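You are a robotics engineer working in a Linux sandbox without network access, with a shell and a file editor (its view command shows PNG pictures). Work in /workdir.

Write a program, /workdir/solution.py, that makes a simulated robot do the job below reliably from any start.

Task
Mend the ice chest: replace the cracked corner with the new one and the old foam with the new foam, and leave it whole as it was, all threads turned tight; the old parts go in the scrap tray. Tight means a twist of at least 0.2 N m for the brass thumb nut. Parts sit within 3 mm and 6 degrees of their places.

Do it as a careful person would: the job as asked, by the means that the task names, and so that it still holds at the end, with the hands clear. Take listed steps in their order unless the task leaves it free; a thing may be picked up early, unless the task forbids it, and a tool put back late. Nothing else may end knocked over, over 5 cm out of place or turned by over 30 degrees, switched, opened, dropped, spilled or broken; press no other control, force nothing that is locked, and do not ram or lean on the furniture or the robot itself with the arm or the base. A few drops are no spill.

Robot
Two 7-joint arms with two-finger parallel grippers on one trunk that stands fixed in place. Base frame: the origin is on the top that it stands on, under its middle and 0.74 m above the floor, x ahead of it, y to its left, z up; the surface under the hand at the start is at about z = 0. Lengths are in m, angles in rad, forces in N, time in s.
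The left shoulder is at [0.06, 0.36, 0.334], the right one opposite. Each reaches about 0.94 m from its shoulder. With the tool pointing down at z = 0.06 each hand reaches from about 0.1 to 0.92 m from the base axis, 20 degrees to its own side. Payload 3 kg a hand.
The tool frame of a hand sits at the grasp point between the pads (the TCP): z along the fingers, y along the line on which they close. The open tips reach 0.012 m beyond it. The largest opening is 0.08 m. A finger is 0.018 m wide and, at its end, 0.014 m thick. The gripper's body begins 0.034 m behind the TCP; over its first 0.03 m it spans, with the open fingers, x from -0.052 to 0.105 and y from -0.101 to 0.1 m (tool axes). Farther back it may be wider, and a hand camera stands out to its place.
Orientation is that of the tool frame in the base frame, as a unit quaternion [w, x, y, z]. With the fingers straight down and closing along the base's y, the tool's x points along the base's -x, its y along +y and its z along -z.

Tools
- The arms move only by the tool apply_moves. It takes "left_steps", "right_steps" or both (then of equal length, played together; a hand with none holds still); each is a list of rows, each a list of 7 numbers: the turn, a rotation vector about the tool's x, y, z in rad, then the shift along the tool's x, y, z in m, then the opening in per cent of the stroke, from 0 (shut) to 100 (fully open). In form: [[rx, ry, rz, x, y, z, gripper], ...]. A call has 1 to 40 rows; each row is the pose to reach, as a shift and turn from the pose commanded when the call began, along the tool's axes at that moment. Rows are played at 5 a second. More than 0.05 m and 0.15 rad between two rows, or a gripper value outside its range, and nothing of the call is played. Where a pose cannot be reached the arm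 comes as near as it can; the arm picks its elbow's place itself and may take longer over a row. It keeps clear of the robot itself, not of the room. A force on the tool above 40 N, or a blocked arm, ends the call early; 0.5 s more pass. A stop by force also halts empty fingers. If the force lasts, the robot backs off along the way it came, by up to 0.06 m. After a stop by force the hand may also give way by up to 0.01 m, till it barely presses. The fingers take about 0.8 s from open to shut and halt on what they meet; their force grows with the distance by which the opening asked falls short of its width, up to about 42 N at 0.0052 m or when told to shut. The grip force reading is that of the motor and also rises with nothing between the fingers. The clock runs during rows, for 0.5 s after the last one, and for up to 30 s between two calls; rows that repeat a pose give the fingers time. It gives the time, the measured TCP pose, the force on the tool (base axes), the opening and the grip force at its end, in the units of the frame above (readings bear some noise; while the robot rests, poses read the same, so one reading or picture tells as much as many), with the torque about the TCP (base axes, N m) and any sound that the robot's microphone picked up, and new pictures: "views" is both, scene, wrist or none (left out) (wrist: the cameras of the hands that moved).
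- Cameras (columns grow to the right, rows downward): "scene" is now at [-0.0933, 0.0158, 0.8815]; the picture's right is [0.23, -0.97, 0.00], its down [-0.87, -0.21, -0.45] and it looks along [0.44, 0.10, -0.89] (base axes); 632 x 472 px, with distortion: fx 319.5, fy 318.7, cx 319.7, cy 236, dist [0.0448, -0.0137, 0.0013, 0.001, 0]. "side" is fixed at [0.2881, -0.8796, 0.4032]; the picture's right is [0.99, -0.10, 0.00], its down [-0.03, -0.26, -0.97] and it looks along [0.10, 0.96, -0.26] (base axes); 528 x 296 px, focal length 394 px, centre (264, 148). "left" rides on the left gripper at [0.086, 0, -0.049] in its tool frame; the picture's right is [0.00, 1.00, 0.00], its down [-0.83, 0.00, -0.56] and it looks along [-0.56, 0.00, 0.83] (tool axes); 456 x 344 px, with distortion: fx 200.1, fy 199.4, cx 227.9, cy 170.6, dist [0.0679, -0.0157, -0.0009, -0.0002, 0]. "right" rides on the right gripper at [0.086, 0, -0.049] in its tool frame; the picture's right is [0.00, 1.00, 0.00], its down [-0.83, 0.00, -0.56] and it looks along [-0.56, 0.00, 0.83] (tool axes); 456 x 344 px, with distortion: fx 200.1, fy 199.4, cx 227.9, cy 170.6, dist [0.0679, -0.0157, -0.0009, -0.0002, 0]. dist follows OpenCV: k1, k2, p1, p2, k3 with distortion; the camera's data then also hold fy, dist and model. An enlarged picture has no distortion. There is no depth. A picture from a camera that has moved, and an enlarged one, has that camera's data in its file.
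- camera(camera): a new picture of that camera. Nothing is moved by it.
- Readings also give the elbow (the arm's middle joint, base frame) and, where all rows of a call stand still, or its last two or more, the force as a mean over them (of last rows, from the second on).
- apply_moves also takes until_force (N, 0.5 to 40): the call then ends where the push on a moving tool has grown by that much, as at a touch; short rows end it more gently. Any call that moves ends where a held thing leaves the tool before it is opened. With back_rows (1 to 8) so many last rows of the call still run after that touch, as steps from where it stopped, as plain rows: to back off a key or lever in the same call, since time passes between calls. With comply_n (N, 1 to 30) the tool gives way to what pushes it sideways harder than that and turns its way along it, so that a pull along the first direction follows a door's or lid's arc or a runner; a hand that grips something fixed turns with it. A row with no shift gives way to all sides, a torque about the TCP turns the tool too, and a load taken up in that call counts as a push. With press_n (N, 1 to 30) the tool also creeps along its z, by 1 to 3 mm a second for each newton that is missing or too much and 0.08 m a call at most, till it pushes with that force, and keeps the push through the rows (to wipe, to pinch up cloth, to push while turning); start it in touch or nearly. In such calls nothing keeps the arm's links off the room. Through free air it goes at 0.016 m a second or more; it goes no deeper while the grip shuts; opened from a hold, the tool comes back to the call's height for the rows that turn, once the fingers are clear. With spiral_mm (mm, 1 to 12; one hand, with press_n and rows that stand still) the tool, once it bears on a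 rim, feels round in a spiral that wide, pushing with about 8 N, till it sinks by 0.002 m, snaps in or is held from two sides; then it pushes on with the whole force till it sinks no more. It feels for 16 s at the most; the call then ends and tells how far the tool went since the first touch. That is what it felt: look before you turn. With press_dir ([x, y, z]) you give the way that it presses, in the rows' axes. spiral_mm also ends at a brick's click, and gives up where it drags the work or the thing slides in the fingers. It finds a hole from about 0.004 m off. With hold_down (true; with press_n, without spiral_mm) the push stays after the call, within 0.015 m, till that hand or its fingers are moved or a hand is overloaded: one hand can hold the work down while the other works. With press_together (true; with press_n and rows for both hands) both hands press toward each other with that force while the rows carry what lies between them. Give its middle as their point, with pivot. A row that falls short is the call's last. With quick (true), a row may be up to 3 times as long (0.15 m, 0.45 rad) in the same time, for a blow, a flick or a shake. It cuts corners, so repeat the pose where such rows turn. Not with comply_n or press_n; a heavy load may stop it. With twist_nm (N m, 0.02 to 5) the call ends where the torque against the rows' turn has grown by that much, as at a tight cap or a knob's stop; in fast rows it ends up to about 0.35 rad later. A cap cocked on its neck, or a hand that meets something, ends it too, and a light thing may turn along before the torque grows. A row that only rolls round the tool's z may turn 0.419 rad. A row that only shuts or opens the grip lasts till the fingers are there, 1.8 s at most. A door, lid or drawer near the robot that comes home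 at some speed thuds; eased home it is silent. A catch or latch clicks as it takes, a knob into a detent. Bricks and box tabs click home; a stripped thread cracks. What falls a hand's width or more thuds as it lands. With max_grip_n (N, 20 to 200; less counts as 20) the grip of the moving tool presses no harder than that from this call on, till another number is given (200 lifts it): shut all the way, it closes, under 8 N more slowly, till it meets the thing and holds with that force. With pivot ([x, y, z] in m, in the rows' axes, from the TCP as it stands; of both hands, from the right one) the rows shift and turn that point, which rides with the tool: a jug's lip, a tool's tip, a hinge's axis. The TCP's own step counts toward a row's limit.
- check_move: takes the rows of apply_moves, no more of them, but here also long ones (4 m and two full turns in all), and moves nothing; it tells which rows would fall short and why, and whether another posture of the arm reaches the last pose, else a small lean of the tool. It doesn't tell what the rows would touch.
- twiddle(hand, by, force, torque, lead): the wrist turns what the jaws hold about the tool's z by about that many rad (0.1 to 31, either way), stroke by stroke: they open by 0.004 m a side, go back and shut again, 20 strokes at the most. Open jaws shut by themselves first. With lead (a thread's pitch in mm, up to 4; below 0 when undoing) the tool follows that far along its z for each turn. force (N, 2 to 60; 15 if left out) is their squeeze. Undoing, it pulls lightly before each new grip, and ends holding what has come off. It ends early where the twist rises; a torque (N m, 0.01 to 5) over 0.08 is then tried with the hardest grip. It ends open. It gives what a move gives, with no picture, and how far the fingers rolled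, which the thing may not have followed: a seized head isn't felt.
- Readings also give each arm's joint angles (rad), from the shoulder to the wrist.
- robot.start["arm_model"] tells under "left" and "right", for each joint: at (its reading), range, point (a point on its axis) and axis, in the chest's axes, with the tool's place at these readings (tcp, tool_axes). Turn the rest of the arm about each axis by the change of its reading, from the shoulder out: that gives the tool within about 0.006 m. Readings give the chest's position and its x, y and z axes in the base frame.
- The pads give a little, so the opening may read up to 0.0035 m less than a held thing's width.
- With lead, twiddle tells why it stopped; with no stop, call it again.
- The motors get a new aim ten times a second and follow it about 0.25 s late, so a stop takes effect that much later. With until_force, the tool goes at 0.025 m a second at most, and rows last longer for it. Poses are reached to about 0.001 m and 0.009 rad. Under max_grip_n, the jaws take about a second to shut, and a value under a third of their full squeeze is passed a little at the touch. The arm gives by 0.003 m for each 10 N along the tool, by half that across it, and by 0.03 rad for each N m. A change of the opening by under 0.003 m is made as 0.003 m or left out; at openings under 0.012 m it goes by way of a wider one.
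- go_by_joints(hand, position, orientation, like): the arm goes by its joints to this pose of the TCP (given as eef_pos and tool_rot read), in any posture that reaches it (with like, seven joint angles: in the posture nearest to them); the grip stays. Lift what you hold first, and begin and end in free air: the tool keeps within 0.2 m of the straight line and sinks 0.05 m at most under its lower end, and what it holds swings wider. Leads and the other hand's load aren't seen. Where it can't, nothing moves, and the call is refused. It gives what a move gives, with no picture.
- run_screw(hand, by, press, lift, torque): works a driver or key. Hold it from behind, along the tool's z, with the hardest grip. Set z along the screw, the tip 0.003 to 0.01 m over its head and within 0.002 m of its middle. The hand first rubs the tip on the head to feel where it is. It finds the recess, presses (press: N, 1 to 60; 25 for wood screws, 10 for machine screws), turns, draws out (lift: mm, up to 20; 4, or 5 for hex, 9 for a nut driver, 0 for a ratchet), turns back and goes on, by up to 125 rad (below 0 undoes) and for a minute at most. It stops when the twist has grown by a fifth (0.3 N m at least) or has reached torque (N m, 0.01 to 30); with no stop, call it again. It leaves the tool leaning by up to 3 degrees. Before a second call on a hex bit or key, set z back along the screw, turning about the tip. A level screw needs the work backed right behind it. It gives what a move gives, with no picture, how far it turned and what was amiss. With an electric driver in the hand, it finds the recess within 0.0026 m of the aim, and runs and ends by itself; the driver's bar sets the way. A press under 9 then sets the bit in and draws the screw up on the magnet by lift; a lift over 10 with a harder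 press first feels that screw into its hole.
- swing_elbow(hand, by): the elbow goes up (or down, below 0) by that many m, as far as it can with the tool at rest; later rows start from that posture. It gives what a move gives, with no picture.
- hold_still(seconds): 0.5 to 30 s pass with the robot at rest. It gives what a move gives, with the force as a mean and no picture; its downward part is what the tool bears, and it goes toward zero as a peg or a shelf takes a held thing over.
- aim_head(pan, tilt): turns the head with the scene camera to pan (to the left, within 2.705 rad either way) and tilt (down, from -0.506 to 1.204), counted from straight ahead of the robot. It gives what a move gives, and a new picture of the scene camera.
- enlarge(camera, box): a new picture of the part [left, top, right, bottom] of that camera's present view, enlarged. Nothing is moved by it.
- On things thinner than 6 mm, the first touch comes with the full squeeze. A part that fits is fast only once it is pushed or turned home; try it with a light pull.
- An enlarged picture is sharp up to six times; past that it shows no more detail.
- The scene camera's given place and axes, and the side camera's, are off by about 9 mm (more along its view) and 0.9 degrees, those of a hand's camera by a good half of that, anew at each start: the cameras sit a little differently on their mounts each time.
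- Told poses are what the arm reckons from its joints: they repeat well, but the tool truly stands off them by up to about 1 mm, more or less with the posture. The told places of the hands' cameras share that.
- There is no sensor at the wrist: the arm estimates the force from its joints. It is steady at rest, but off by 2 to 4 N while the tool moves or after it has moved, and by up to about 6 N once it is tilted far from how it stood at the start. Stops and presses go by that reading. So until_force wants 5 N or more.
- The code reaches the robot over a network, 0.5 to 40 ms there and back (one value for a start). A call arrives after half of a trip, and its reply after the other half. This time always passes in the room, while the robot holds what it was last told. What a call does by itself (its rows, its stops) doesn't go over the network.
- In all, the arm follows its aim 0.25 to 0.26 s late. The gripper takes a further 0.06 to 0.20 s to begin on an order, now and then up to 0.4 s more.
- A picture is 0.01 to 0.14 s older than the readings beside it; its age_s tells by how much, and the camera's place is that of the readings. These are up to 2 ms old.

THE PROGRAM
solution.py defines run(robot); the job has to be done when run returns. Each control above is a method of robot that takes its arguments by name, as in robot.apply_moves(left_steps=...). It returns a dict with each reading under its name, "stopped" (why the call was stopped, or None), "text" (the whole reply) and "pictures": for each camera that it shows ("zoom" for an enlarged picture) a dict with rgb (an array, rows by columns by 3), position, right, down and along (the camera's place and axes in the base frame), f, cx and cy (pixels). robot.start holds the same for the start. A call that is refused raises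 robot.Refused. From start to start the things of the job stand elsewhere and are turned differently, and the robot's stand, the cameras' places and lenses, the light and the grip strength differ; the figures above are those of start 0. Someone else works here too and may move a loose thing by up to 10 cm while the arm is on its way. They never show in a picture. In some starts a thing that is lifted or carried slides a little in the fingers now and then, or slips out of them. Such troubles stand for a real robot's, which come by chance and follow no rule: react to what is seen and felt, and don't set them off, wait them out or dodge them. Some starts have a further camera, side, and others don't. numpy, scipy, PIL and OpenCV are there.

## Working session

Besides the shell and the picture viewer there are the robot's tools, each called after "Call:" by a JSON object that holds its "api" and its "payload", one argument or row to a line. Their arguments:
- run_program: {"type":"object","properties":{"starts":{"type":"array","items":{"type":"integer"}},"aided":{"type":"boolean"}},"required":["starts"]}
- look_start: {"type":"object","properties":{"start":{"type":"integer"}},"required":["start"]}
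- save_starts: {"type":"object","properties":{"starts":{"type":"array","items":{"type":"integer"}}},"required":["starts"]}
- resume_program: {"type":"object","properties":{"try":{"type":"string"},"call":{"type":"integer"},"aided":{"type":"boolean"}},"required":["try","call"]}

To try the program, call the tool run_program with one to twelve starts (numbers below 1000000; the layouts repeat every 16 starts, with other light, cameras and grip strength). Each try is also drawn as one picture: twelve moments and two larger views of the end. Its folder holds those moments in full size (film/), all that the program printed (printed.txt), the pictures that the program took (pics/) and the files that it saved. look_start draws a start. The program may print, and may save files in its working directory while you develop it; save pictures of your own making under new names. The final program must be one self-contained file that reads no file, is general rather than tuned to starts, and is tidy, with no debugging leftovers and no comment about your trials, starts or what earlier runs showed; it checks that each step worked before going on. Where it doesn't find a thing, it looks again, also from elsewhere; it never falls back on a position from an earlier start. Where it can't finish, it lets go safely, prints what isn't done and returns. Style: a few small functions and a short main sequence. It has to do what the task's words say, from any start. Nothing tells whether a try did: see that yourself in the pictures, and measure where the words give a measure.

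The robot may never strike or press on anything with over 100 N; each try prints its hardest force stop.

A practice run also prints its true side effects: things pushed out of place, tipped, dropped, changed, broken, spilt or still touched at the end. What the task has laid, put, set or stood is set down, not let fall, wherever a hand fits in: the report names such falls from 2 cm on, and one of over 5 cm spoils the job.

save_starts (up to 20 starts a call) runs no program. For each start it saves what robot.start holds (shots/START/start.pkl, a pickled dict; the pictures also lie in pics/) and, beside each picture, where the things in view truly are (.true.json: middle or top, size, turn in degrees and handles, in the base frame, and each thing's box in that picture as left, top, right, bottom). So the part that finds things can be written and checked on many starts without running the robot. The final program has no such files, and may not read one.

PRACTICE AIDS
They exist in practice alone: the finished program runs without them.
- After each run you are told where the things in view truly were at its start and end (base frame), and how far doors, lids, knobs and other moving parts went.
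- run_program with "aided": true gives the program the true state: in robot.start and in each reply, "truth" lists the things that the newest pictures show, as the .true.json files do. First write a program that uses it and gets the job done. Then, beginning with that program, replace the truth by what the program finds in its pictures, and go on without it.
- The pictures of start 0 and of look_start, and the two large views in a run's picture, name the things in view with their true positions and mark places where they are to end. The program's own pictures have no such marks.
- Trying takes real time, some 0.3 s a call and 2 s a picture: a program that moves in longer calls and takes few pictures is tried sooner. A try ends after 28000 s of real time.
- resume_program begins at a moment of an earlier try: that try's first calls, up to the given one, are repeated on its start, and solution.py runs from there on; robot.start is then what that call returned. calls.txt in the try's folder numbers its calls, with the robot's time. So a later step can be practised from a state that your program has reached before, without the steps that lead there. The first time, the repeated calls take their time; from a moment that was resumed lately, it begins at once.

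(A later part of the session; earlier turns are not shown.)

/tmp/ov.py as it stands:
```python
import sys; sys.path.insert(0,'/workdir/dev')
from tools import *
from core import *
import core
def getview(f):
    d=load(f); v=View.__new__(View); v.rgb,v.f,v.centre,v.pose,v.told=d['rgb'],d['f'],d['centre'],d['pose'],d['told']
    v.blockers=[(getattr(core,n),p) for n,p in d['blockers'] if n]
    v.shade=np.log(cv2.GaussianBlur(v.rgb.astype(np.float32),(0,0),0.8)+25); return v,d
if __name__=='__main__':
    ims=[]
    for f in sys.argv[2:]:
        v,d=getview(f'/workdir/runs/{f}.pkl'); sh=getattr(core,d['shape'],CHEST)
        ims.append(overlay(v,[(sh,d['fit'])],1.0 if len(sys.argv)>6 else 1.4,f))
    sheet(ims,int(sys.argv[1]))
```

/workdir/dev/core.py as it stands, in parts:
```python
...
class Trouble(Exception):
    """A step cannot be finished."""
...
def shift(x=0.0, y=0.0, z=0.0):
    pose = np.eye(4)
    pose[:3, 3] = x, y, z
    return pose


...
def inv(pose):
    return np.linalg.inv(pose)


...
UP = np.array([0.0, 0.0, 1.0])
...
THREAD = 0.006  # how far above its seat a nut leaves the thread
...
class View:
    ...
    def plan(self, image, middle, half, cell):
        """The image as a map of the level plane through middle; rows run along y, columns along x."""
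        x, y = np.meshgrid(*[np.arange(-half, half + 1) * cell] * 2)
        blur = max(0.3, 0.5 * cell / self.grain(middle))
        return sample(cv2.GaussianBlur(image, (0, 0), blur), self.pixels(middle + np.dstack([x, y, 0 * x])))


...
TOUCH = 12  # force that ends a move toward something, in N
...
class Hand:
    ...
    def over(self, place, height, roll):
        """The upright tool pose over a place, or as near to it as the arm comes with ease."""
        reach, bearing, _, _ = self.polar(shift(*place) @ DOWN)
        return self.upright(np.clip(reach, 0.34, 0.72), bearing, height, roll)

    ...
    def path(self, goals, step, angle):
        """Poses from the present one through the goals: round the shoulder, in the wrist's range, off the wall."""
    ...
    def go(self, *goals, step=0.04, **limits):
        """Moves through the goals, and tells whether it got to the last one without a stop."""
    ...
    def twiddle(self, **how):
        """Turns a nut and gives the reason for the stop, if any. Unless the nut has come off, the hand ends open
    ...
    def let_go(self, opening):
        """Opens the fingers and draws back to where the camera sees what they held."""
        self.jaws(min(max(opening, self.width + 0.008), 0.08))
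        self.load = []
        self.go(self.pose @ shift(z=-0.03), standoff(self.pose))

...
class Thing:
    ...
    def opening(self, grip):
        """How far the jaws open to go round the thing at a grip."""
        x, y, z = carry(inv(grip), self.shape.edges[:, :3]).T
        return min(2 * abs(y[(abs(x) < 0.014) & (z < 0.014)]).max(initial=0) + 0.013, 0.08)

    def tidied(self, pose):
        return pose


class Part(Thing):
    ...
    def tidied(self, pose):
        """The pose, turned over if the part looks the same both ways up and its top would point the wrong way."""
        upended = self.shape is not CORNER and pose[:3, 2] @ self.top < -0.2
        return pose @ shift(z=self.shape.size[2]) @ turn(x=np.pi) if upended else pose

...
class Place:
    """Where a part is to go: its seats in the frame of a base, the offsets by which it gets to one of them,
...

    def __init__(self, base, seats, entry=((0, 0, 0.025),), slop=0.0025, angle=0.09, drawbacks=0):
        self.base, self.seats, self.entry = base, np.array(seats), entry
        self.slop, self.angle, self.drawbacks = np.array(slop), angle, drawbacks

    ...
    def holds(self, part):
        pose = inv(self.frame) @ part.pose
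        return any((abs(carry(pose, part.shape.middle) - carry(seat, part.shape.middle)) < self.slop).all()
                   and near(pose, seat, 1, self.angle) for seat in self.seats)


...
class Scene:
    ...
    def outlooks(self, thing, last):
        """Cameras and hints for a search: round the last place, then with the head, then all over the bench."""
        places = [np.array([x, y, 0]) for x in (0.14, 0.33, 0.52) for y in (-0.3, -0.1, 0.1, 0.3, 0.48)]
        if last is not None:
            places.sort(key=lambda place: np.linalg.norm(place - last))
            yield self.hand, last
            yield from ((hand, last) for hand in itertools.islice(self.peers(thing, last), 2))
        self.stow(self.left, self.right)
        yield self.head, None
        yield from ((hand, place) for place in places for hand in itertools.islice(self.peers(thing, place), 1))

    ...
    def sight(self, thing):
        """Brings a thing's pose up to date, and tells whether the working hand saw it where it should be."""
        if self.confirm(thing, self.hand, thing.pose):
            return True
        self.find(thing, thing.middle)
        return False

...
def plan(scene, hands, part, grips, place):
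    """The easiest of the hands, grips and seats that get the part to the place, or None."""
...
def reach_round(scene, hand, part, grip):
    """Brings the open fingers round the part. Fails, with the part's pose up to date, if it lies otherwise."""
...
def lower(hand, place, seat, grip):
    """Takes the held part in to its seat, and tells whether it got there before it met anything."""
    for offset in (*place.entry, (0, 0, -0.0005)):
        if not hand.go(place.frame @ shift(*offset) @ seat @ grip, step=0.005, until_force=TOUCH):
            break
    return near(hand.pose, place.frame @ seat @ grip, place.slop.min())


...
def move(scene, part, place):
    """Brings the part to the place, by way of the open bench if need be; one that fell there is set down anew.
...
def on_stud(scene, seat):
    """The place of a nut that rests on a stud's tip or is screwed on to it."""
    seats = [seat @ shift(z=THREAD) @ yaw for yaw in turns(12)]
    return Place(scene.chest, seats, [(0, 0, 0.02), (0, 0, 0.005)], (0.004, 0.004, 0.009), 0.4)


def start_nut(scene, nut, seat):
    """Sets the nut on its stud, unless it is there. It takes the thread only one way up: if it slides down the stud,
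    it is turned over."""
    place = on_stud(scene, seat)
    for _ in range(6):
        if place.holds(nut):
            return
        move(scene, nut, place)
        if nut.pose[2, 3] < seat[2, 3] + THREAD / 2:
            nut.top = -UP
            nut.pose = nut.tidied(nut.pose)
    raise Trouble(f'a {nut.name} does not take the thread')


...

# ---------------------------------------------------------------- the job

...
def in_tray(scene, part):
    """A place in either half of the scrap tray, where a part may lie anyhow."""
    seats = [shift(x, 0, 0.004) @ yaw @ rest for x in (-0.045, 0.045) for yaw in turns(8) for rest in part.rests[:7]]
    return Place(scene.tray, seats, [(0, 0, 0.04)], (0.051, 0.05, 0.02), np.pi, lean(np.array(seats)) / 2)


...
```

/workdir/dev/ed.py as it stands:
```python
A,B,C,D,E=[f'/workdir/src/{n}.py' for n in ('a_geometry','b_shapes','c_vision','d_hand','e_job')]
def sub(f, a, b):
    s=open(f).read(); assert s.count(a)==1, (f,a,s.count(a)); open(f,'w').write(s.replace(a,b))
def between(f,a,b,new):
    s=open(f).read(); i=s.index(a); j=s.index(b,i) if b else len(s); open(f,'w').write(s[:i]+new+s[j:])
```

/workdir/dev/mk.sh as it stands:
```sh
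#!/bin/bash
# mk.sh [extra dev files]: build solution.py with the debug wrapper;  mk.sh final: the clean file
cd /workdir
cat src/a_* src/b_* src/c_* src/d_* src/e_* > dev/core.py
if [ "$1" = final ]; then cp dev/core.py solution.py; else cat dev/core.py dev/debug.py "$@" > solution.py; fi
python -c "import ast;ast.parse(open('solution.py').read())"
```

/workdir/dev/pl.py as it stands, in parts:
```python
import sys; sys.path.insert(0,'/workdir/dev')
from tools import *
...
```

```bash
cd /workdir; grep -v "check " runs/017_start303/log.txt | awk -F'[][]' '$2>590 && $2<960' | cut -c1-200 | sed 's/the force on the tool changed by as much as was asked; the commanded pose now lies on the row.s line, as far along as the tool got/TOUCH/' | head -220
```

```text
[ 595.9]    v33 NUT cr 0.87 sh 0.87 len 0.138 tint 0.24 (186.4,97.2,178.7) y-88.9 l0.8
[ 595.9] grip_seen -> width 0.0241 slid [-1.  -0.2 -1.5] turn [ 0.4  0.8 -0. ] 
[ 595.9]    v34 WHOLE cr 0.86 sh 0.86 len 0.943 tint 0.64 (157.0,100.7,0.0) y-89.3 l0.0
[ 595.9]    v34 WHOLE cr 0.87 sh 0.87 len 0.948 tint 0.64 (157.4,100.6,0.2) y-89.2 l0.1
[ 599.5]    #103 apply_moves STOP stopped in row 7 (right hand): TOUCH [0.1
[ 599.5] lower -> True off [-0.1601  0.438   0.4763] 
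[ 602.1]    v35 NUT cr 0.86 sh 0.86 len 0.136 tint 0.57 (187.1,95.9,152.5) y-88.9 l0.0
[ 602.1]    v35 NUT cr 0.90 sh 0.90 len 0.142 tint 0.56 (187.7,95.4,153.4) y-82.4 l1.4
[ 602.1] put -> None (187.1,95.9,152.5) y-88.9 l0.0 | chest: (5.2,29.9,152.5) y0.4 l0.0 
[ 602.1] slide_chest -> asked [-0. -0. -0.] went [0. 0. 0.] 
[ 602.1] move ==== clamp bar from (128.0,25.3,155.0) y-44.3 l0.0 | chest: (75.0,-30.0,155.0) y45.0 l0.0
[ 602.1] way_to @106
[ 602.1] plan -> right src (148.1,5.8,168.5) y135.7 l0.0 roll 0.2 dst (184.5,146.0,165.5) y-179.3 l0.0 seat (-45.0,0.0,152.0) y90.0 l0.0 
[ 603.9]    v36 WHOLE cr 0.90 sh 0.90 len 1.689 tint 0.51 (157.0,101.1,0.0) y-89.1 l0.0
[ 603.9]    v37 BAR cr 0.90 sh 0.90 len 0.241 tint 0.62 (128.2,25.8,155.0) y-44.3 l0.0
[ 609.1] take -> True width 0.0149 at (148.7,6.2,168.2) y136.1 l0.1 
[ 609.1] low_way -> 10 poses, top 0.208 
[ 612.1]    v38 BAR cr 0.87 sh 0.87 len 0.238 tint 0.21 (157.7,146.7,178.5) y0.8 l0.8
[ 612.1] grip_seen -> width 0.0149 slid [ 2.2 -0.3 -1.9] turn [-0.1  1.  -0. ] 
[ 612.1]    v39 WHOLE cr 0.87 sh 0.87 len 1.087 tint 0.51 (157.4,100.6,0.0) y-89.2 l0.0
[ 615.5]    #118 apply_moves STOP stopped in row 7 (right hand): TOUCH [0.1
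[ 615.5] lower -> True off [-0.731  -0.162   2.1944] 
[ 617.9]    v40 BAR cr 0.87 sh 0.87 len 0.233 tint 0.57 (155.3,146.1,154.2) y0.9 l0.2
[ 617.9]    v40 BAR cr 0.88 sh 0.88 len 0.249 tint 0.56 (154.6,146.1,153.3) y0.9 l0.5
[ 617.9] put -> None (155.3,146.1,154.2) y0.9 l0.2 | chest: (-45.6,-1.5,154.2) y90.1 l0.2 
[ 617.9] slide_chest -> asked [-0. -0. -0.] went [0. 0. 0.] 
[ 617.9] move ==== cracked corner from (93.4,-10.8,152.0) y-89.2 l0.0 | chest: (110.5,-65.5,152.0) y-0.0 l0.0
[ 617.9] way_to @121
[ 617.9] plan -> right src (93.4,-10.8,171.0) y-179.2 l0.0 roll 0.9 dst (443.6,-222.7,49.0) y82.0 l0.0 seat (58.9,13.9,30.0) y90.0 l0.0 
[ 620.3]    v41 WHOLE cr 0.91 sh 0.91 len 0.985 tint 0.53 (156.8,101.1,-0.0) y-89.2 l0.0
[ 620.3]    v42 CORNER cr 0.86 sh 0.86 len 0.319 tint 0.69 (92.9,-10.2,152.0) y-89.2 l0.0
[ 620.3]    v42 CORNER cr 0.93 sh 0.93 len 0.342 tint 0.69 (93.2,-10.3,153.0) y-89.1 l1.0
[ 625.3] take -> True width 0.0488 at (93.1,-10.1,171.1) y-178.9 l0.2 
[ 625.3] low_way -> 26 poses, top 0.244 
[ 632.3]    v43 CORNER cr 0.92 sh 0.92 len 0.383 tint 0.34 (443.9,-223.1,71.5) y172.2 l0.7
[ 632.3] grip_seen -> width 0.0488 slid [ 1.4 -0.1 -0.9] turn [-0.2  0.7  0.1] 
[ 632.3]    v44 TRAY cr 0.49 sh 0.56 len 0.307 tint 0.23 (444.6,-282.7,0.0) y80.5 l0.0
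[ 632.3]    v44 TRAY cr 0.57 sh 0.62 len 0.324 tint 0.24 (445.2,-280.9,-1.0) y80.5 l0.6
[ 632.3] find !!!! scrap tray [ 0.4492 -0.283   0.015 ]
[ 632.3]    v45 TRAY cr 0.49 sh 0.65 len 0.268 tint 0.23 (442.9,-295.6,0.0) y82.3 l0.0
[ 632.3]    v45 TRAY cr 0.50 sh 0.60 len 0.295 tint 0.23 (443.2,-294.3,0.3) y81.5 l2.1
[ 632.3]    v45 TRAY cr 0.51 sh 0.61 len 0.298 tint 0.23 (443.2,-294.2,0.3) y-98.5 l2.0
[ 632.3]    v46 TRAY cr 0.68 sh 0.68 len 0.374 tint 0.31 (442.2,-301.9,0.0) y82.3 l0.0
[ 632.3]    v46 TRAY cr 0.70 sh 0.70 len 0.384 tint 0.31 (442.0,-301.5,-0.4) y82.3 l0.5
[ 632.3] spot -> True scrap tray right (442.2,-301.9,0.0) y82.3 l0.0 
[ 632.3] low_way -> 4 poses, top 0.110 
[ 637.6]    v47 CORNER cr 0.92 sh 0.92 len 0.386 tint 0.38 (435.4,-242.1,69.9) y172.1 l0.4
[ 637.6] grip_seen -> width 0.0488 slid [ 0.  0. -0.] turn [-0.   0.1  0.1] 
[ 637.6]    v48 TRAY cr 0.74 sh 0.74 len 0.379 tint 0.22 (441.9,-301.8,0.0) y82.3 l0.0
[ 637.6]    v48 TRAY cr 0.75 sh 0.75 len 0.391 tint 0.22 (441.8,-301.1,-0.2) y82.2 l0.8
[ 641.5]    #140 apply_moves STOP stopped in row 10 (right hand): TOUCH [0.
[ 641.5] lower -> True off [-0.4226 -0.1025  0.545 ] 
[ 644.2]    v49 CORNER cr 0.24 sh 0.33 len 0.149 tint 0.33 (435.5,-244.4,30.5) y167.5 l0.3
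[ 644.2]    v49 CORNER cr 0.44 sh 0.45 len 0.200 tint 0.35 (437.2,-249.4,36.8) y167.1 l9.8
[ 644.2] find !!!! cracked corner [ 0.448  -0.2577  0.0301]
[ 644.2]    v50 CORNER cr 0.00 sh 0.00 len 0.000 tint 0.00 (92.8,-10.3,152.0) y-89.2 l0.0
[ 644.2]    v51 CORNER cr 0.83 sh 0.83 len 0.344 tint 0.57 (441.7,-251.2,28.0) y173.8 l22.5
[ 644.2]    v52 CORNER cr 0.72 sh 0.72 len 0.259 tint 0.58 (443.2,-250.2,24.0) y172.7 l22.5
[ 644.2]    v52 CORNER cr 0.88 sh 0.88 len 0.364 tint 0.55 (441.6,-251.9,29.3) y173.4 l22.8
[ 644.2] spot -> True cracked corner right (441.6,-251.8,29.3) y173.4 l22.8 cpu16
[ 668.3]    v53 CORNER cr 0.82 sh 0.82 len 0.344 tint 0.86 (441.3,-251.3,29.3) y173.4 l22.8
[ 668.3]    v54 CORNER cr 0.79 sh 0.79 len 0.282 tint 0.58 (441.3,-251.3,29.3) y173.4 l22.8
[ 668.3]    v53 CORNER cr 0.88 sh 0.88 len 0.367 tint 0.86 (441.5,-251.1,27.9) y173.4 l22.4
[ 668.3]    v54 CORNER cr 0.94 sh 0.94 len 0.334 tint 0.58 (441.5,-251.1,27.9) y173.4 l22.4
[ 668.3] examine -> True cracked corner (441.4,-251.3,28.7) y173.5 l22.5 cpu26
[ 668.3] put -> None (441.4,-251.3,28.7) y173.5 l22.5 cpu46
[ 668.3] slide_chest -> asked [-0. -0. -0.] went [0. 0. 0.] 
[ 668.3] move ==== old foam from (92.8,-10.3,116.0) y-89.2 l0.0 | chest: (110.5,-65.5,116.0) y-0.0 l0.0
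[ 668.3] way_to @154
[ 668.3] plan -> right src (92.8,-10.3,167.5) y-179.2 l0.0 roll 0.9 dst (435.8,-346.4,55.5) y37.3 l0.0 seat (-45.0,0.0,4.0) y45.0 l0.0 
[ 703.4]    v55 WHOLE cr 0.88 sh 0.88 len 0.822 tint 0.60 (157.2,101.5,0.0) y-89.3 l0.0
[ 703.4]    v55 WHOLE cr 0.89 sh 0.89 len 0.838 tint 0.60 (157.5,102.0,-0.2) y-89.3 l0.3
[ 703.4]    v56 FOAM cr 0.96 sh 0.96 len 0.156 tint 0.73 (93.6,-9.6,116.0) y-88.6 l0.0
[ 710.3] take -> True width 0.0205 at (93.3,-9.7,167.8) y-178.4 l0.3 
[ 710.3] low_way -> 30 poses, top 0.250 
[ 718.3]    v57 FOAM cr 0.92 sh 0.92 len 0.215 tint 0.49 (435.3,-345.4,42.8) y127.7 l2.4
[ 718.3] grip_seen -> width 0.0201 slid [ 1.  -0.2  0.1] turn [-0.1 -2.6 -0.3] 
[ 718.3]    v58 TRAY cr 0.44 sh 0.45 len 0.405 tint 0.12 (441.4,-299.3,0.0) y82.5 l0.0
[ 718.3] find !!!! scrap tray [ 0.4419 -0.3018  0.015 ]
[ 718.3]    v59 TRAY cr 0.65 sh 0.65 len 0.959 tint 0.26 (444.4,-277.4,0.0) y-97.3 l0.0
[ 718.3]    v60 TRAY cr 0.50 sh 0.50 len 0.628 tint 0.13 (436.3,-342.7,0.0) y-96.9 l0.0
[ 718.3]    v60 TRAY cr 0.51 sh 0.51 len 0.642 tint 0.13 (436.0,-342.1,2.0) y-96.9 l1.6
[ 718.3] spot -> True scrap tray right (444.4,-277.4,0.0) y82.7 l0.0 
[ 718.3] low_way -> 4 poses, top 0.116 
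[ 723.8]    v61 FOAM cr 0.93 sh 0.93 len 0.213 tint 0.51 (438.7,-322.3,44.8) y127.7 l0.2
[ 723.8] grip_seen -> width 0.0201 slid [-0.  -0.1 -0. ] turn [-0.1  0.1 -0.2] 
[ 723.8]    v62 TRAY cr 0.69 sh 0.69 len 1.096 tint 0.29 (444.4,-275.9,0.0) y82.4 l0.0
[ 727.5]    #174 apply_moves STOP stopped in row 9 (right hand): TOUCH [0.4
[ 727.5] lower -> True off [-0.0233  0.0882  0.8417] 
[ 730.2]    v63 FOAM cr 0.89 sh 0.89 len 0.217 tint 0.58 (437.3,-320.6,4.8) y126.9 l0.3
[ 730.2]    v63 FOAM cr 0.97 sh 0.97 len 0.237 tint 0.58 (437.6,-320.3,3.6) y126.8 l0.4
[ 730.2] put -> None (437.5,-320.4,4.1) y126.8 l0.4 cpu5
[ 730.2] slide_chest -> asked [-0. -0. -0.] went [0. 0. 0.] 
[ 730.2] move ==== new foam from (117.8,-139.3,3.5) y-150.6 l0.8
[ 730.2] way_to @177
[ 730.2] plan -> none 
[ 730.2] way_to @177
[ 750.7] plan -> none 
[ 750.7] plan -> left loose RELAY src (121.3,-145.9,39.4) y-60.6 l0.8 roll 1.2 dst (409.4,187.1,36.0) y-50.2 l0.0 seat (405.0,192.4,0.0) y-140.2 l0.0 
[ 769.3] calibrate -> left True [-0.345  -2.7732  5.1894] [-0.5189 -0.0961  0.2846] chest (158.5,100.7,-0.0) y-89.8 l0.0 
[ 773.8]    v64 FOAM cr 0.69 sh 0.69 len 0.175 tint 0.36 (120.1,-135.6,3.5) y-153.3 l0.8
[ 773.8]    v64 FOAM cr 0.96 sh 0.96 len 0.235 tint 0.34 (120.7,-136.3,0.7) y-151.3 l0.2
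[ 780.6] take -> True width 0.0205 at (124.7,-142.7,37.0) y-61.5 l0.3 
[ 780.6] low_way -> 28 poses, top 0.225 
[ 788.4]    v65 FOAM cr 0.98 sh 0.98 len 0.161 tint 0.52 (405.2,193.8,25.0) y-140.8 l1.5
[ 788.4] grip_seen -> width 0.0205 slid [ 1.3  1.  -0.2] turn [-0.1 -1.6  0.5] 
[ 791.4]    #215 apply_moves STOP stopped in row 7 (left hand): TOUCH [0.40
[ 791.4] lower -> True off [-0.1544 -0.0408  1.2917] 
[ 794.2]    v66 FOAM cr 0.97 sh 0.97 len 0.238 tint 0.66 (404.0,193.0,1.3) y-139.9 l0.1
[ 794.2]    v66 FOAM cr 0.98 sh 0.98 len 0.240 tint 0.66 (404.1,193.0,1.0) y-139.8 l0.2
[ 794.2] put -> None (404.0,193.0,1.3) y-139.9 l0.1 
[ 794.2] way_to @218
[ 816.1] plan -> right src (404.0,193.1,52.8) y130.1 l0.1 roll 0.5 dst (93.4,-10.0,167.5) y-179.8 l0.0 seat (110.5,-65.5,116.0) y0.0 l0.0 
[ 819.6]    v67 FOAM cr 0.94 sh 0.94 len 0.229 tint 0.51 (404.2,192.2,1.3) y-139.3 l0.1
[ 819.6]    v67 FOAM cr 0.98 sh 0.98 len 0.238 tint 0.51 (404.1,192.5,0.5) y-139.5 l0.1
[ 825.9] take -> True width 0.0205 at (404.8,192.0,53.8) y130.6 l0.3 
[ 825.9] low_way -> 25 poses, top 0.237 
[ 832.7]    v68 FOAM cr 0.92 sh 0.92 len 0.209 tint 0.30 (90.5,-12.2,160.5) y-89.9 l3.4
[ 832.7] grip_seen -> width 0.0201 slid [ 1.2 -0.3  1.4] turn [-0.1 -3.5  0. ] 
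[ 832.7]    v69 WHOLE cr 0.90 sh 0.90 len 0.612 tint 0.74 (156.9,101.3,-0.0) y-89.2 l0.0
[ 838.4]    #243 apply_moves STOP stopped in row 4 (right hand): TOUCH [0.0
[ 838.4] lower -> True off [0.4898 0.4318 1.5252] 
[ 841.2]    v70 FOAM cr 0.88 sh 0.88 len 0.144 tint 0.72 (94.7,-10.5,117.5) y-89.9 l0.1
[ 841.2]    v70 FOAM cr 0.98 sh 0.98 len 0.163 tint 0.73 (93.7,-10.3,116.0) y-89.7 l0.4
[ 841.2] put -> None (93.7,-10.3,116.0) y-89.7 l0.4 | chest: (110.7,-64.8,116.0) y-0.5 l0.4 
[ 841.2] slide_chest -> asked [-0. -0. -0.] went [0. 0. 0.] 
[ 841.2] move ==== new corner from (349.1,-32.6,42.7) y165.8 l22.8
[ 841.2] way_to @246
[ 841.2] plan -> right src (352.7,-39.0,60.3) y75.8 l22.8 roll -0.3 dst (93.0,-10.2,171.0) y-179.2 l0.0 seat (110.5,-65.5,152.0) y0.0 l0.0 
[ 847.9]    v71 CORNER cr 0.20 sh 0.32 len 0.130 tint 0.29 (348.8,-31.2,42.7) y164.4 l22.8
[ 847.9]    v71 CORNER cr 0.25 sh 0.36 len 0.141 tint 0.30 (349.7,-31.0,43.4) y165.7 l30.6
[ 847.9] find !!!! new corner [ 0.3583 -0.048   0.0347]
[ 847.9]    v72 CORNER cr 0.00 sh 0.00 len 0.000 tint 0.00 (93.0,-10.2,152.0) y-89.2 l0.0
[ 847.9]    v73 CORNER cr 0.85 sh 0.85 len 0.339 tint 0.47 (356.0,-31.7,24.0) y165.8 l22.5
[ 847.9]    v73 CORNER cr 0.92 sh 0.92 len 0.368 tint 0.46 (355.9,-32.5,25.3) y165.5 l22.8
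[ 847.9] spot -> True new corner right (355.9,-32.5,25.3) y165.5 l22.9 
[ 861.2]    v74 CORNER cr 0.66 sh 0.66 len 0.229 tint 0.84 (355.3,-31.1,25.3) y166.2 l22.9
[ 861.2]    v75 CORNER cr 0.77 sh 0.77 len 0.308 tint 0.73 (355.3,-31.1,25.3) y166.2 l22.9
[ 861.2]    v74 CORNER cr 0.82 sh 0.82 len 0.246 tint 0.87 (355.5,-31.1,24.6) y165.9 l23.3
[ 861.2]    v75 CORNER cr 0.85 sh 0.85 len 0.338 tint 0.73 (355.5,-31.1,24.6) y165.9 l23.3
[ 861.2]    v75 CORNER cr 0.89 sh 0.89 len 0.355 tint 0.73 (354.5,-31.0,27.6) y165.6 l22.2
[ 861.2] examine -> True new corner (355.6,-31.1,24.0) y165.8 l22.5 cpu25
[ 861.2] reach_round failed: moved (349.1,-32.6,42.7) y165.8 l22.8 -> (355.6,-31.1,24.0) y165.8 l22.5
[ 861.2] take -> False width 0.062 at (335.2,-41.3,310.5) y-12.2 l0.2 cpu28
[ 861.2] way_to @259
[ 861.2] plan -> right src (359.3,-37.3,41.6) y75.8 l22.5 roll -0.3 dst (93.0,-10.2,171.0) y-179.2 l0.0 seat (110.5,-65.5,152.0) y0.0 l0.0 
[ 892.3]    v76 CORNER cr 0.71 sh 0.71 len 0.289 tint 0.37 (355.6,-31.2,24.0) y165.8 l22.5
[ 892.3]    v76 CORNER cr 0.87 sh 0.87 len 0.353 tint 0.37 (355.4,-32.3,25.4) y165.8 l22.7
[ 896.5] take -> True width 0.0488 at (359.2,-38.3,43.0) y76.0 l22.5 
[ 896.5] low_way -> 23 poses, top 0.243 
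[ 903.1]    v77 CORNER cr 0.93 sh 0.93 len 0.386 tint 0.45 (89.9,-14.1,203.1) y-89.3 l0.4
[ 903.1] grip_seen -> width 0.0488 slid [ 0.8 -0.1  0.9] turn [-0.   0.8  0.4] 
[ 903.1]    v78 WHOLE cr 0.88 sh 0.91 len 0.505 tint 0.67 (157.2,101.2,0.0) y-89.2 l0.0
[ 909.0] lower -> True off [-0.6277  0.0146  0.714 ] 
[ 911.6]    v79 CORNER cr 0.79 sh 0.79 len 0.295 tint 0.77 (92.2,-9.7,152.7) y-89.2 l0.5
[ 911.6]    v79 CORNER cr 0.85 sh 0.85 len 0.315 tint 0.77 (92.5,-9.8,153.6) y-88.9 l0.7
[ 911.6] put -> None (92.2,-9.7,152.7) y-89.2 l0.5 | chest: (110.0,-66.5,152.7) y-0.0 l0.5 
[ 911.6] slide_chest -> asked [-0. -0. -0.] went [0. 0. 0.] 
[ 911.6] move ==== clamp bar from (155.1,146.7,154.2) y0.9 l0.2 | chest: (-45.6,-1.5,154.2) y90.1 l0.2
[ 911.6] way_to @277
[ 911.6] plan -> right src (183.1,147.2,167.8) y-179.1 l0.2 roll 1.0 dst (148.3,6.3,168.5) y135.8 l0.0 seat (75.0,-30.0,155.0) y45.0 l0.0 
[ 913.9]    v80 WHOLE cr 0.89 sh 0.89 len 1.921 tint 0.59 (158.0,100.7,0.0) y-89.2 l0.0
[ 913.9]    v80 WHOLE cr 0.90 sh 0.90 len 1.939 tint 0.59 (158.3,101.2,-0.0) y-89.2 l0.2
[ 913.9]    v81 BAR cr 0.83 sh 0.83 len 0.230 tint 0.63 (156.3,146.1,154.2) y0.9 l0.2
[ 913.9]    v81 BAR cr 0.88 sh 0.88 len 0.269 tint 0.62 (154.9,146.0,152.9) y0.9 l0.5
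[ 919.0] take -> True width 0.0149 at (184.3,147.1,167.7) y-179.0 l0.2 
[ 919.0] low_way -> 10 poses, top 0.209 
[ 921.8]    v82 BAR cr 0.86 sh 0.86 len 0.246 tint 0.25 (128.5,25.0,184.5) y-44.1 l0.8
[ 921.8] grip_seen -> width 0.0149 slid [-0.5 -0.3  0.5] turn [ 0.   0.7 -0.1] 
[ 921.8]    v83 WHOLE cr 0.84 sh 0.84 len 1.034 tint 0.59 (157.0,100.8,0.0) y-89.0 l0.0
[ 921.8]    v83 WHOLE cr 0.85 sh 0.85 len 1.042 tint 0.58 (157.1,101.0,0.3) y-89.1 l0.1
[ 927.2]    #291 apply_moves STOP stopped in row 6 (right hand): TOUCH [0.1
[ 927.2] lower -> True off [-0.059   0.8691  1.9361] 
[ 929.8]    v84 BAR cr 0.89 sh 0.89 len 0.229 tint 0.55 (127.5,25.1,156.9) y-44.7 l0.2
[ 929.8]    v84 BAR cr 0.92 sh 0.92 len 0.247 tint 0.56 (127.5,25.1,156.3) y-44.7 l0.6
[ 929.8] put -> None (127.5,25.1,156.9) y-44.7 l0.2 | chest: (75.2,-30.8,156.9) y44.3 l0.2 
[ 929.8] slide_chest -> asked [-0. -0. -0.] went [0. 0. 0.] 
[ 929.8] move ==== thumb nut from (126.9,94.5,152.0) y-153.4 l0.2 | chest: (5.8,-30.3,152.0) y-64.3 l0.2
[ 929.8] way_to @294
[ 929.8] plan -> right src (126.8,94.5,166.5) y146.6 l0.2 roll 0.3 dst (96.7,55.9,184.5) y-179.0 l0.0 seat (43.9,-61.1,170.0) y-30.0 l0.0 
[ 931.8]    v85 WHOLE cr 0.90 sh 0.90 len 1.440 tint 0.61 (157.7,101.4,0.0) y-89.0 l0.0
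[ 931.8]    v85 WHOLE cr 0.91 sh 0.91 len 1.463 tint 0.61 (157.0,101.6,-0.6) y-89.0 l0.2
[ 931.8]    v86 NUT cr 0.83 sh 0.83 len 0.131 tint 0.32 (127.0,94.6,152.0) y-151.2 l0.2
[ 931.8]    v86 NUT cr 0.86 sh 0.86 len 0.136 tint 0.32 (128.3,93.9,153.8) y-148.4 l1.9
[ 936.7] take -> True width 0.0238 at (126.4,94.7,166.5) y148.6 l0.3 
[ 936.7] low_way -> 8 poses, top 0.208 
[ 939.1]    v87 NUT cr 0.91 sh 0.91 len 0.144 tint 0.31 (98.2,56.5,190.4) y-118.6 l0.4
[ 939.1] grip_seen -> width 0.0238 slid [ 1.1 -0.2 -0.4] turn [ 0.1 -0.3  0. ] 
[ 939.1]    v88 WHOLE cr 0.89 sh 0.89 len 1.039 tint 0.65 (157.5,101.9,0.0) y-88.9 l0.0
[ 939.1]    v88 WHOLE cr 0.90 sh 0.90 len 1.056 tint 0.65 (155.9,101.1,-1.0) y-88.9 l0.5
[ 943.0]    #307 apply_moves STOP stopped in row 3 (right hand): the force on the tool passed its limit at 40 N (the readings are from after the stop); the commanded pose is now the measured one [0.09
[ 943.0] lower -> True off [-0.1263  0.0947  1.8334] 
[ 945.6]    v89 NUT cr 0.93 sh 0.93 len 0.146 tint 0.62 (97.2,57.5,171.8) y-116.3 l0.1
[ 945.6] put -> None (97.2,57.5,171.8) y-116.3 l0.1 | chest: (43.2,-61.1,171.8) y-27.4 l0.1 
[ 945.6] slide_chest -> asked [-0. -0. -0.] went [0. 0. 0.] 
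[ 945.6] plan -> right src (97.2,57.5,186.3) y-176.3 l0.1 roll 0.9 dst (97.2,56.8,184.5) y-178.9 l0.0 seat (43.9,-61.1,170.0) y-30.0 l0.0 
[ 946.7]    v90 WHOLE cr 0.87 sh 0.87 len 1.162 tint 0.63 (157.6,102.6,0.0) y-88.9 l0.0
[ 946.7]    v90 WHOLE cr 0.88 sh 0.88 len 1.177 tint 0.63 (155.7,102.1,-0.9) y-88.9 l0.6
[ 946.7]    v91 NUT cr 0.92 sh 0.92 len 0.145 tint 0.58 (97.6,57.3,171.8) y-112.8 l0.1
[ 946.7]    v91 NUT cr 0.93 sh 0.93 len 0.147 tint 0.57 (97.5,57.3,171.3) y-113.1 l0.9
```

```bash
cd /workdir/runs; python /tmp/ov.py 3 017_start303/v044 017_start303/v045 017_start303/v046 017_start303/v048 017_start303/v058 017_start303/v059; for r in 017_start3*; do echo $r $(grep -h "TRAY cr" $r/log.txt | awk '{gsub(/\[ */,"[");print $2":"$5}' | tr '\n' ' '); done; grep -c "find !!!!" 017_start3*/log.txt; grep -h "find !!!!" 017_start3*/log.txt | sed 's/.*!!!! //; s/ [\[N].*//' | sort | uniq -c
```

```text
017_start300 v2:0.80 v3:0.29 v3:0.33 v4:0.26 v4:0.27 v5:0.32 v5:0.34 v31:0.36 v31:0.60 v41:0.63 v41:0.66
017_start301 v9:0.76 v9:0.79 v10:0.34 v10:0.35 v11:0.20 v40:0.56 v40:0.72 v49:0.65 v49:0.72
017_start302 v8:0.73 v8:0.85 v9:0.30 v9:0.31 v10:0.29 v10:0.30 v11:0.34 v11:0.34 v12:0.31 v40:0.63 v49:0.74 v49:0.75
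017_start303 v6:0.68 v6:0.80 v7:0.21 v8:0.30 v8:0.31 v44:0.49 v44:0.57 v45:0.49 v45:0.50 v45:0.51 v46:0.68 v46:0.70 v48:0.74 v48:0.75 v58:0.44 v59:0.65 v60:0.50 v60:0.51 v62:0.69
017_start304 v7:0.81 v7:0.83 v8:0.26 v8:0.29 v9:0.33 v10:0.30 v10:0.31 v11:0.41 v11:0.46 v11:0.47 v12:0.33 v38:0.50 v38:0.63 v47:0.73 v47:0.74
017_start305 v6:0.76 v6:0.84 v7:0.27 v7:0.29 v43:0.73 v52:0.74
017_start306 v3:0.68 v3:0.80 v39:0.67 v48:0.74 v48:0.76
017_start307 v9:0.64 v9:0.79 v10:0.29 v10:0.30 v10:0.31 v11:0.27 v11:0.29 v12:0.27 v13:0.33 v13:0.34 v14:0.35 v14:0.36 v46:0.66 v46:0.72 v55:0.67 v55:0.68
017_start308 v7:0.71 v7:0.75 v43:0.50 v43:0.76 v52:0.72 v52:0.80
017_start309 v6:0.62 v6:0.82 v7:0.30 v43:0.54 v43:0.66 v53:0.78 v53:0.80
017_start310 v2:0.68 v2:0.84 v3:0.33 v3:0.35 v4:0.37 v4:0.39 v5:0.19 v5:0.21 v39:0.46 v39:0.69 v48:0.76
017_start311 v7:0.71 v7:0.81 v8:0.27 v8:0.33 v9:0.35 v10:0.22 v11:0.26 v11:0.28 v11:0.29 v12:0.32 v12:0.34 v40:0.43 v40:0.48 v41:0.43 v41:0.50 v42:0.34 v42:0.37 v42:0.39 v43:0.79 v44:0.77 v44:0.78 v46:0.48 v46:0.54 v47:0.45 v47:0.51 v48:0.30 v48:0.35 v49:0.79 v50:0.79 v52:0.45 v52:0.58 v61:0.73
017_start300/log.txt:2
017_start301/log.txt:3
017_start302/log.txt:4
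017_start303/log.txt:5
017_start304/log.txt:2
017_start305/log.txt:3
017_start306/log.txt:3
017_start307/log.txt:3
017_start308/log.txt:3
017_start309/log.txt:2
017_start310/log.txt:2
017_start311/log.txt:4
     12 cracked corner
     12 ice chest
      8 new corner
      4 scrap tray
```

View /tmp/a.png

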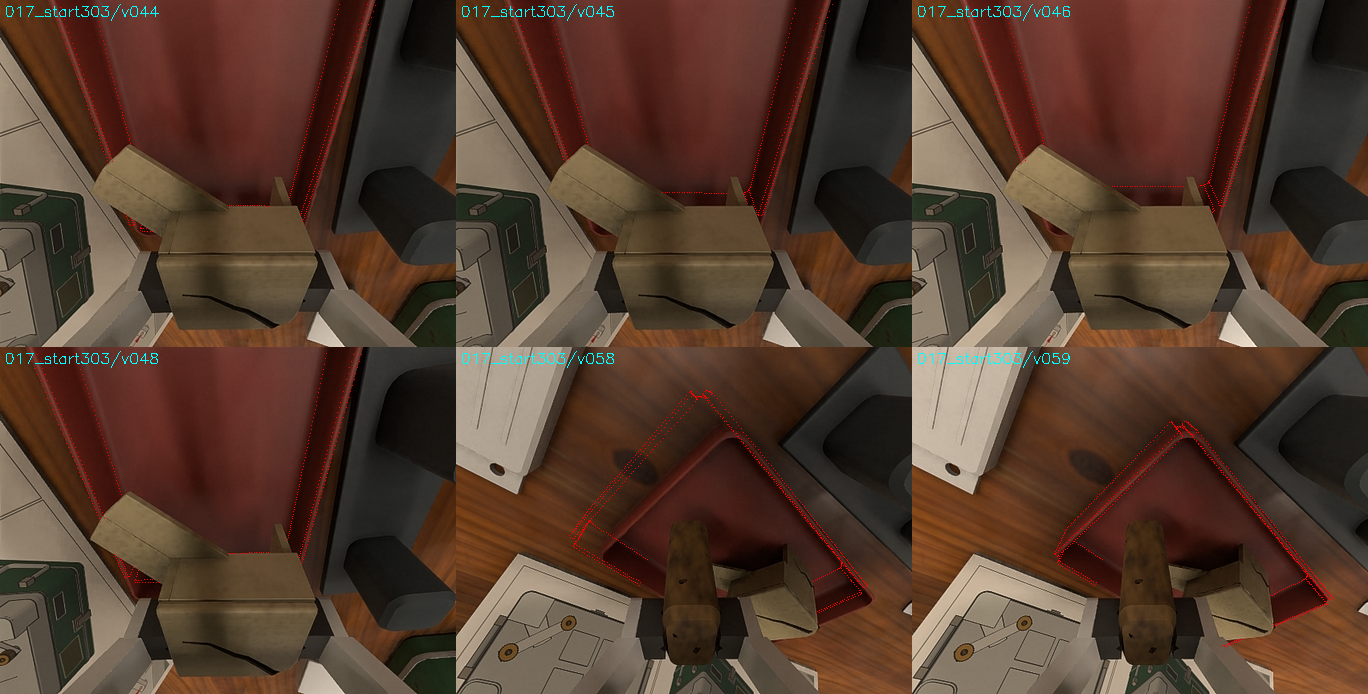

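```bash
cd /workdir; cat > /tmp/w/e51.py <<'EOF'
import sys; sys.path.insert(0,'/workdir/dev')
from ed import *
sub(E, "slop=0.0025, angle=0.09, drawbacks=0", "slop=0.0025, angle=0.07, drawbacks=0")
sub(E, '''            yield self.hand, last
''', '''            if isinstance(thing, Part):
                yield self.hand, last
''')
sub(E, '''    for offset in (*place.entry, (0, 0, -0.0005)):
        if not hand.go(place.frame @ shift(*offset) @ seat @ grip, step=0.005, until_force=TOUCH):
''', '''    for offset in (*place.entry, (0, 0, 0.005), (0, 0, -0.0005)):
        step = 0.005 if offset[2] > 0 else 0.0015
        if not hand.go(place.frame @ shift(*offset) @ seat @ grip, step=step, until_force=TOUCH):
''')
sub(E, "Place(scene.chest, seats, [(0, 0, 0.02), (0, 0, 0.005)], (0.004, 0.004, 0.009), 0.4)", "Place(scene.chest, seats, [(0, 0, 0.02)], (0.004, 0.004, 0.009), 0.4)")
sub(E, "Place(scene.tray, seats, [(0, 0, 0.04)],", "Place(scene.tray, seats, [(0, 0, 0.12)],")
between(E, "def start_nut(", "# ---------------------------------------------------------------- the job", '''def is_down(nut, seat):
    """Whether a nut on a stud is nearer to its seat than to the stud's tip."""
    return nut.pose[2, 3] < seat[2, 3] + THREAD / 2


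def start_nut(scene, nut, seat):
    """Sets the nut on its stud, unless it is there. It takes the thread only one way up: if it slides down the stud,
    it is turned over."""
    place = on_stud(scene, seat)
    for _ in range(6):
        if place.holds(nut):
            return
        move(scene, nut, place)
        if is_down(nut, seat):
            nut.top = -UP
            nut.pose = nut.tidied(nut.pose)
    raise Trouble(f'a {nut.name} does not take the thread')


def fasten(scene, nut, seat):
    """Sets the nut on its stud and turns it till it is tight on the bar; where the fingers slip first, a little
    less twist is asked for."""
    hand, place = scene.right, on_stud(scene, seat)
    for torque in np.linspace(0.41, 0.23, 10).clip(0.25, 0.35):
        start_nut(scene, nut, seat)
        way = plan(scene, [hand], nut, nut.grips, place)
        if way and reach_round(scene, hand, nut, grip := way[1]):
            stop = hand.twiddle(by=31, lead=1, torque=float(torque))
            nut.pose = shift(z=(hand.pose @ inv(grip) - nut.pose)[2, 3]) @ nut.pose
            hand.let_go(nut.opening(grip))
            scene.sight(scene.chest)
            scene.sight(nut)
            if 'torque asked' in stop and is_down(nut, seat):
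                return
    raise Trouble(f'a {nut.name} does not get tight')


''')
EOF
python /tmp/w/e51.py; dev/mk.sh; grep -v "check " runs/017_start304/log.txt | awk -F'[][]' '$2>880 && $2<1020' | grep "NUT\|twiddle\|failed" | cut -c1-150;  grep -v "check " runs/017_start307/log.txt | awk -F'[][]' '$2>780' | grep "NUT\|twiddle\|failed" | cut -c1-150
```

```text
[ 905.8]    #255 twiddle 31 None 4.869 8 [0.3433, 0.1789, 0.1776] [0.19, 0.01, 0.1] 0.0377 [] {}
[ 911.1]    v78 NUT cr 0.86 sh 0.86 len 0.122 tint 0.61 (342.8,179.2,163.1) y-87.1 l0.4
[ 911.1]    v78 NUT cr 0.89 sh 0.89 len 0.141 tint 0.59 (343.5,178.1,164.6) y-86.6 l1.1
[ 912.8]    v80 NUT cr 0.87 sh 0.87 len 0.123 tint 0.60 (342.8,179.5,163.1) y-86.7 l0.4
[ 912.8]    v80 NUT cr 0.89 sh 0.89 len 0.140 tint 0.57 (343.5,178.3,164.6) y-87.3 l1.0
[ 928.9]    #267 twiddle 31 the twist at the wrist rose to the torque asked for 0.017 2 [0.3429, 0.1791, 0.1773] [0.06, -0.06, -0.06] 0.0377 [] {}
[ 932.5]    v82 NUT cr 0.87 sh 0.87 len 0.123 tint 0.59 (342.7,179.7,162.7) y-86.4 l0.4
[ 932.5]    v82 NUT cr 0.89 sh 0.89 len 0.125 tint 0.59 (343.4,178.5,164.2) y-86.5 l1.0
[ 934.0]    v84 NUT cr 0.84 sh 0.84 len 0.119 tint 0.58 (342.6,179.6,162.7) y-86.3 l0.4
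[ 934.0]    v84 NUT cr 0.89 sh 0.89 len 0.141 tint 0.55 (343.6,178.1,164.8) y-86.3 l1.2
[ 949.8]    #279 twiddle 31 the twist at the wrist rose to the torque asked for 0.035 2 [0.343, 0.179, 0.1772] [-0.12, 0.03, -0.03] 0.0377 [] {}
[ 953.4]    v86 NUT cr 0.84 sh 0.84 len 0.118 tint 0.59 (342.4,180.0,162.7) y-85.8 l0.4
[ 953.4]    v86 NUT cr 0.90 sh 0.90 len 0.143 tint 0.57 (343.5,178.4,165.1) y-85.3 l1.2
[ 954.9]    v88 NUT cr 0.86 sh 0.86 len 0.121 tint 0.60 (342.5,179.7,162.7) y-85.7 l0.4
[ 954.9]    v88 NUT cr 0.89 sh 0.89 len 0.141 tint 0.56 (343.7,178.2,164.9) y-84.2 l1.4
[ 971.6]    #291 twiddle 31 the twist at the wrist rose to the torque asked for 0.035 2 [0.343, 0.1797, 0.1766] [0.18, 0.05, 0.04] 0.0377 [] {}
[ 975.1]    v90 NUT cr 0.86 sh 0.86 len 0.121 tint 0.61 (342.6,180.0,162.1) y-85.5 l0.4
[ 975.1]    v90 NUT cr 0.90 sh 0.90 len 0.143 tint 0.58 (344.0,178.1,164.8) y-85.0 l1.4
[ 976.6]    v92 NUT cr 0.85 sh 0.85 len 0.119 tint 0.61 (342.7,180.3,162.1) y-85.1 l0.4
[ 976.6]    v92 NUT cr 0.90 sh 0.90 len 0.142 tint 0.58 (343.9,178.5,164.6) y-85.7 l1.2
[ 993.1]    #303 twiddle 31 the twist at the wrist rose to the torque asked for 0.035 2 [0.3428, 0.18, 0.1768] [0.09, 0.09, -0.12] 0.0377 [] {}
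[ 996.9]    v94 NUT cr 0.84 sh 0.84 len 0.118 tint 0.58 (343.0,180.0,162.4) y-84.4 l0.4
[ 996.9]    v94 NUT cr 0.88 sh 0.88 len 0.139 tint 0.54 (344.4,178.3,165.0) y-79.9 l1.7
[ 998.5]    v96 NUT cr 0.86 sh 0.86 len 0.122 tint 0.59 (343.1,179.8,162.4) y-83.1 l0.4
[ 998.5]    v96 NUT cr 0.90 sh 0.90 len 0.142 tint 0.55 (344.3,178.4,164.6) y-79.6 l1.6
[1014.8]    #315 twiddle 31 the twist at the wrist rose to the torque asked for 0.035 2 [0.3431, 0.1798, 0.1766] [-0.1, -0.06, -0.03] 0.0377 [] {}
[1018.6]    v98 NUT cr 0.80 sh 0.80 len 0.113 tint 0.60 (343.0,180.4,162.2) y-81.6 l0.4
[1018.6]    v98 NUT cr 0.88 sh 0.88 len 0.138 tint 0.57 (344.6,178.4,165.1) y-78.8 l1.6
[ 845.6]    #248 twiddle 31 None 16.581 6 [0.2681, 0.0958, 0.1804] [0.32, 0.07, 0.05] 0.0382 [] {}
[ 850.8]    v83 NUT cr 0.88 sh 0.88 len 0.139 tint 0.54 (267.2,96.9,165.5) y-98.6 l0.2
[ 850.8]    v83 NUT cr 0.96 sh 0.96 len 0.151 tint 0.54 (267.9,95.3,167.9) y-95.5 l1.0
[ 852.5]    v85 NUT cr 0.94 sh 0.94 len 0.149 tint 0.57 (268.1,95.4,167.9) y-94.2 l1.0
[ 922.2]    #260 twiddle 31 None 17.453 7 [0.2663, 0.0955, 0.1807] [0.14, -0.03, 0.04] 0.0377 [] {}
[ 928.9]    v87 NUT cr 0.91 sh 0.91 len 0.148 tint 0.59 (266.7,94.3,166.5) y-96.7 l1.0
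[ 928.9]    v87 NUT cr 0.94 sh 0.94 len 0.149 tint 0.58 (266.1,95.2,164.8) y-95.8 l1.1
[ 930.6]    v89 NUT cr 0.93 sh 0.93 len 0.150 tint 0.58 (266.6,94.4,166.5) y-99.7 l1.0
[ 930.6]    v89 NUT cr 0.95 sh 0.95 len 0.151 tint 0.57 (266.0,95.4,164.7) y-97.2 l0.9
[1003.3]    #272 twiddle 31 None 11.711 9 [0.2649, 0.0954, 0.18] [0.36, 0.05, -0.02] 0.0375 [] {}
[1012.4]    v91 NUT cr 0.95 sh 0.95 len 0.150 tint 0.54 (265.4,94.2,165.3) y-95.7 l1.0
[1014.0]    v93 NUT cr 0.95 sh 0.95 len 0.149 tint 0.56 (265.7,94.6,165.3) y-93.8 l1.0
[1043.5]    #285 twiddle 31 the twist at the wrist rose to the torque asked for 1.065 4 [0.2658, 0.0956, 0.1796] [0.33, -0.23, 0.03] 0.0375 [] {}
[1049.4]    v95 NUT cr 0.93 sh 0.93 len 0.148 tint 0.56 (265.2,94.7,164.8) y-93.5 l1.0
[1052.3]    v97 NUT cr 0.94 sh 0.94 len 0.149 tint 0.54 (340.4,159.1,152.1) y-43.8 l0.4
[1059.7]    v98 NUT cr 0.92 sh 0.92 len 0.133 tint 0.51 (344.0,54.6,188.1) y-42.2 l0.2
[1066.3]    v100 NUT cr 0.91 sh 0.91 len 0.144 tint 0.48 (342.2,54.3,169.7) y-42.5 l0.3
[1066.3]    v100 NUT cr 0.93 sh 0.93 len 0.147 tint 0.48 (342.6,53.6,170.7) y-42.5 l0.9
[1067.4]    v102 NUT cr 0.92 sh 0.92 len 0.146 tint 0.45 (342.3,54.6,169.7) y-42.5 l0.3
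[1067.4]    v102 NUT cr 0.93 sh 0.93 len 0.147 tint 0.45 (342.6,53.8,170.8) y-42.8 l1.0
[1137.6]    #313 twiddle 31 None 18.85 7 [0.3408, 0.0535, 0.1804] [0.24, -0.19, -0.06] 0.0375 [] {}
[1147.3]    v104 NUT cr 0.90 sh 0.90 len 0.142 tint 0.44 (339.8,54.4,165.7) y-42.8 l0.3
[1147.3]    v104 NUT cr 0.93 sh 0.93 len 0.147 tint 0.45 (340.2,53.3,167.5) y-41.0 l0.3
[1149.1]    v106 NUT cr 0.89 sh 0.89 len 0.141 tint 0.43 (339.8,54.4,165.7) y-42.9 l0.3
[1149.1]    v106 NUT cr 0.93 sh 0.93 len 0.148 tint 0.45 (340.3,53.3,167.7) y-41.0 l0.5
[1219.2]    #326 twiddle 31 None 19.024 7 [0.3373, 0.0521, 0.1776] [0.11, -0.23, 0.01] 0.0375 [] {}
[1229.3]    v108 NUT cr 0.93 sh 0.93 len 0.138 tint 0.53 (335.7,53.2,163.1) y-44.5 l0.3
[1229.3]    v108 NUT cr 0.94 sh 0.94 len 0.149 tint 0.51 (336.1,52.6,164.2) y-46.3 l0.4
[1230.9]    v110 NUT cr 0.94 sh 0.94 len 0.141 tint 0.44 (336.0,53.0,163.1) y-45.7 l0.3
[1230.9]    v110 NUT cr 0.95 sh 0.95 len 0.150 tint 0.44 (336.1,52.4,164.1) y-46.2 l0.1
[1299.8]    #339 twiddle 31 None 5.219 9 [0.3356, 0.0521, 0.1776] [0.18, -0.08, 0.06] 0.0375 [] {}
[1304.4]    v112 NUT cr 0.92 sh 0.92 len 0.138 tint 0.45 (335.3,52.1,163.0) y-47.0 l0.3
[1304.4]    v112 NUT cr 0.95 sh 0.95 len 0.150 tint 0.46 (335.6,51.4,164.3) y-48.1 l0.3
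[1306.1]    v114 NUT cr 0.92 sh 0.92 len 0.139 tint 0.45 (335.2,52.5,163.0) y-48.4 l0.3
[1306.1]    v114 NUT cr 0.95 sh 0.95 len 0.150 tint 0.46 (335.4,51.8,164.2) y-49.0 l0.2
[1323.7]    #351 twiddle 31 the twist at the wrist rose to the torque asked for 0.384 2 [0.3353, 0.0527, 0.1763] [0.16, -0.12, -0.02] 0.0375 [] {}
[1328.4]    v116 NUT cr 0.88 sh 0.88 len 0.123 tint 0.44 (334.0,53.0,161.8) y-49.4 l0.3
[1328.4]    v116 NUT cr 0.95 sh 0.95 len 0.150 tint 0.46 (334.4,51.5,164.3) y-49.4 l0.1
```

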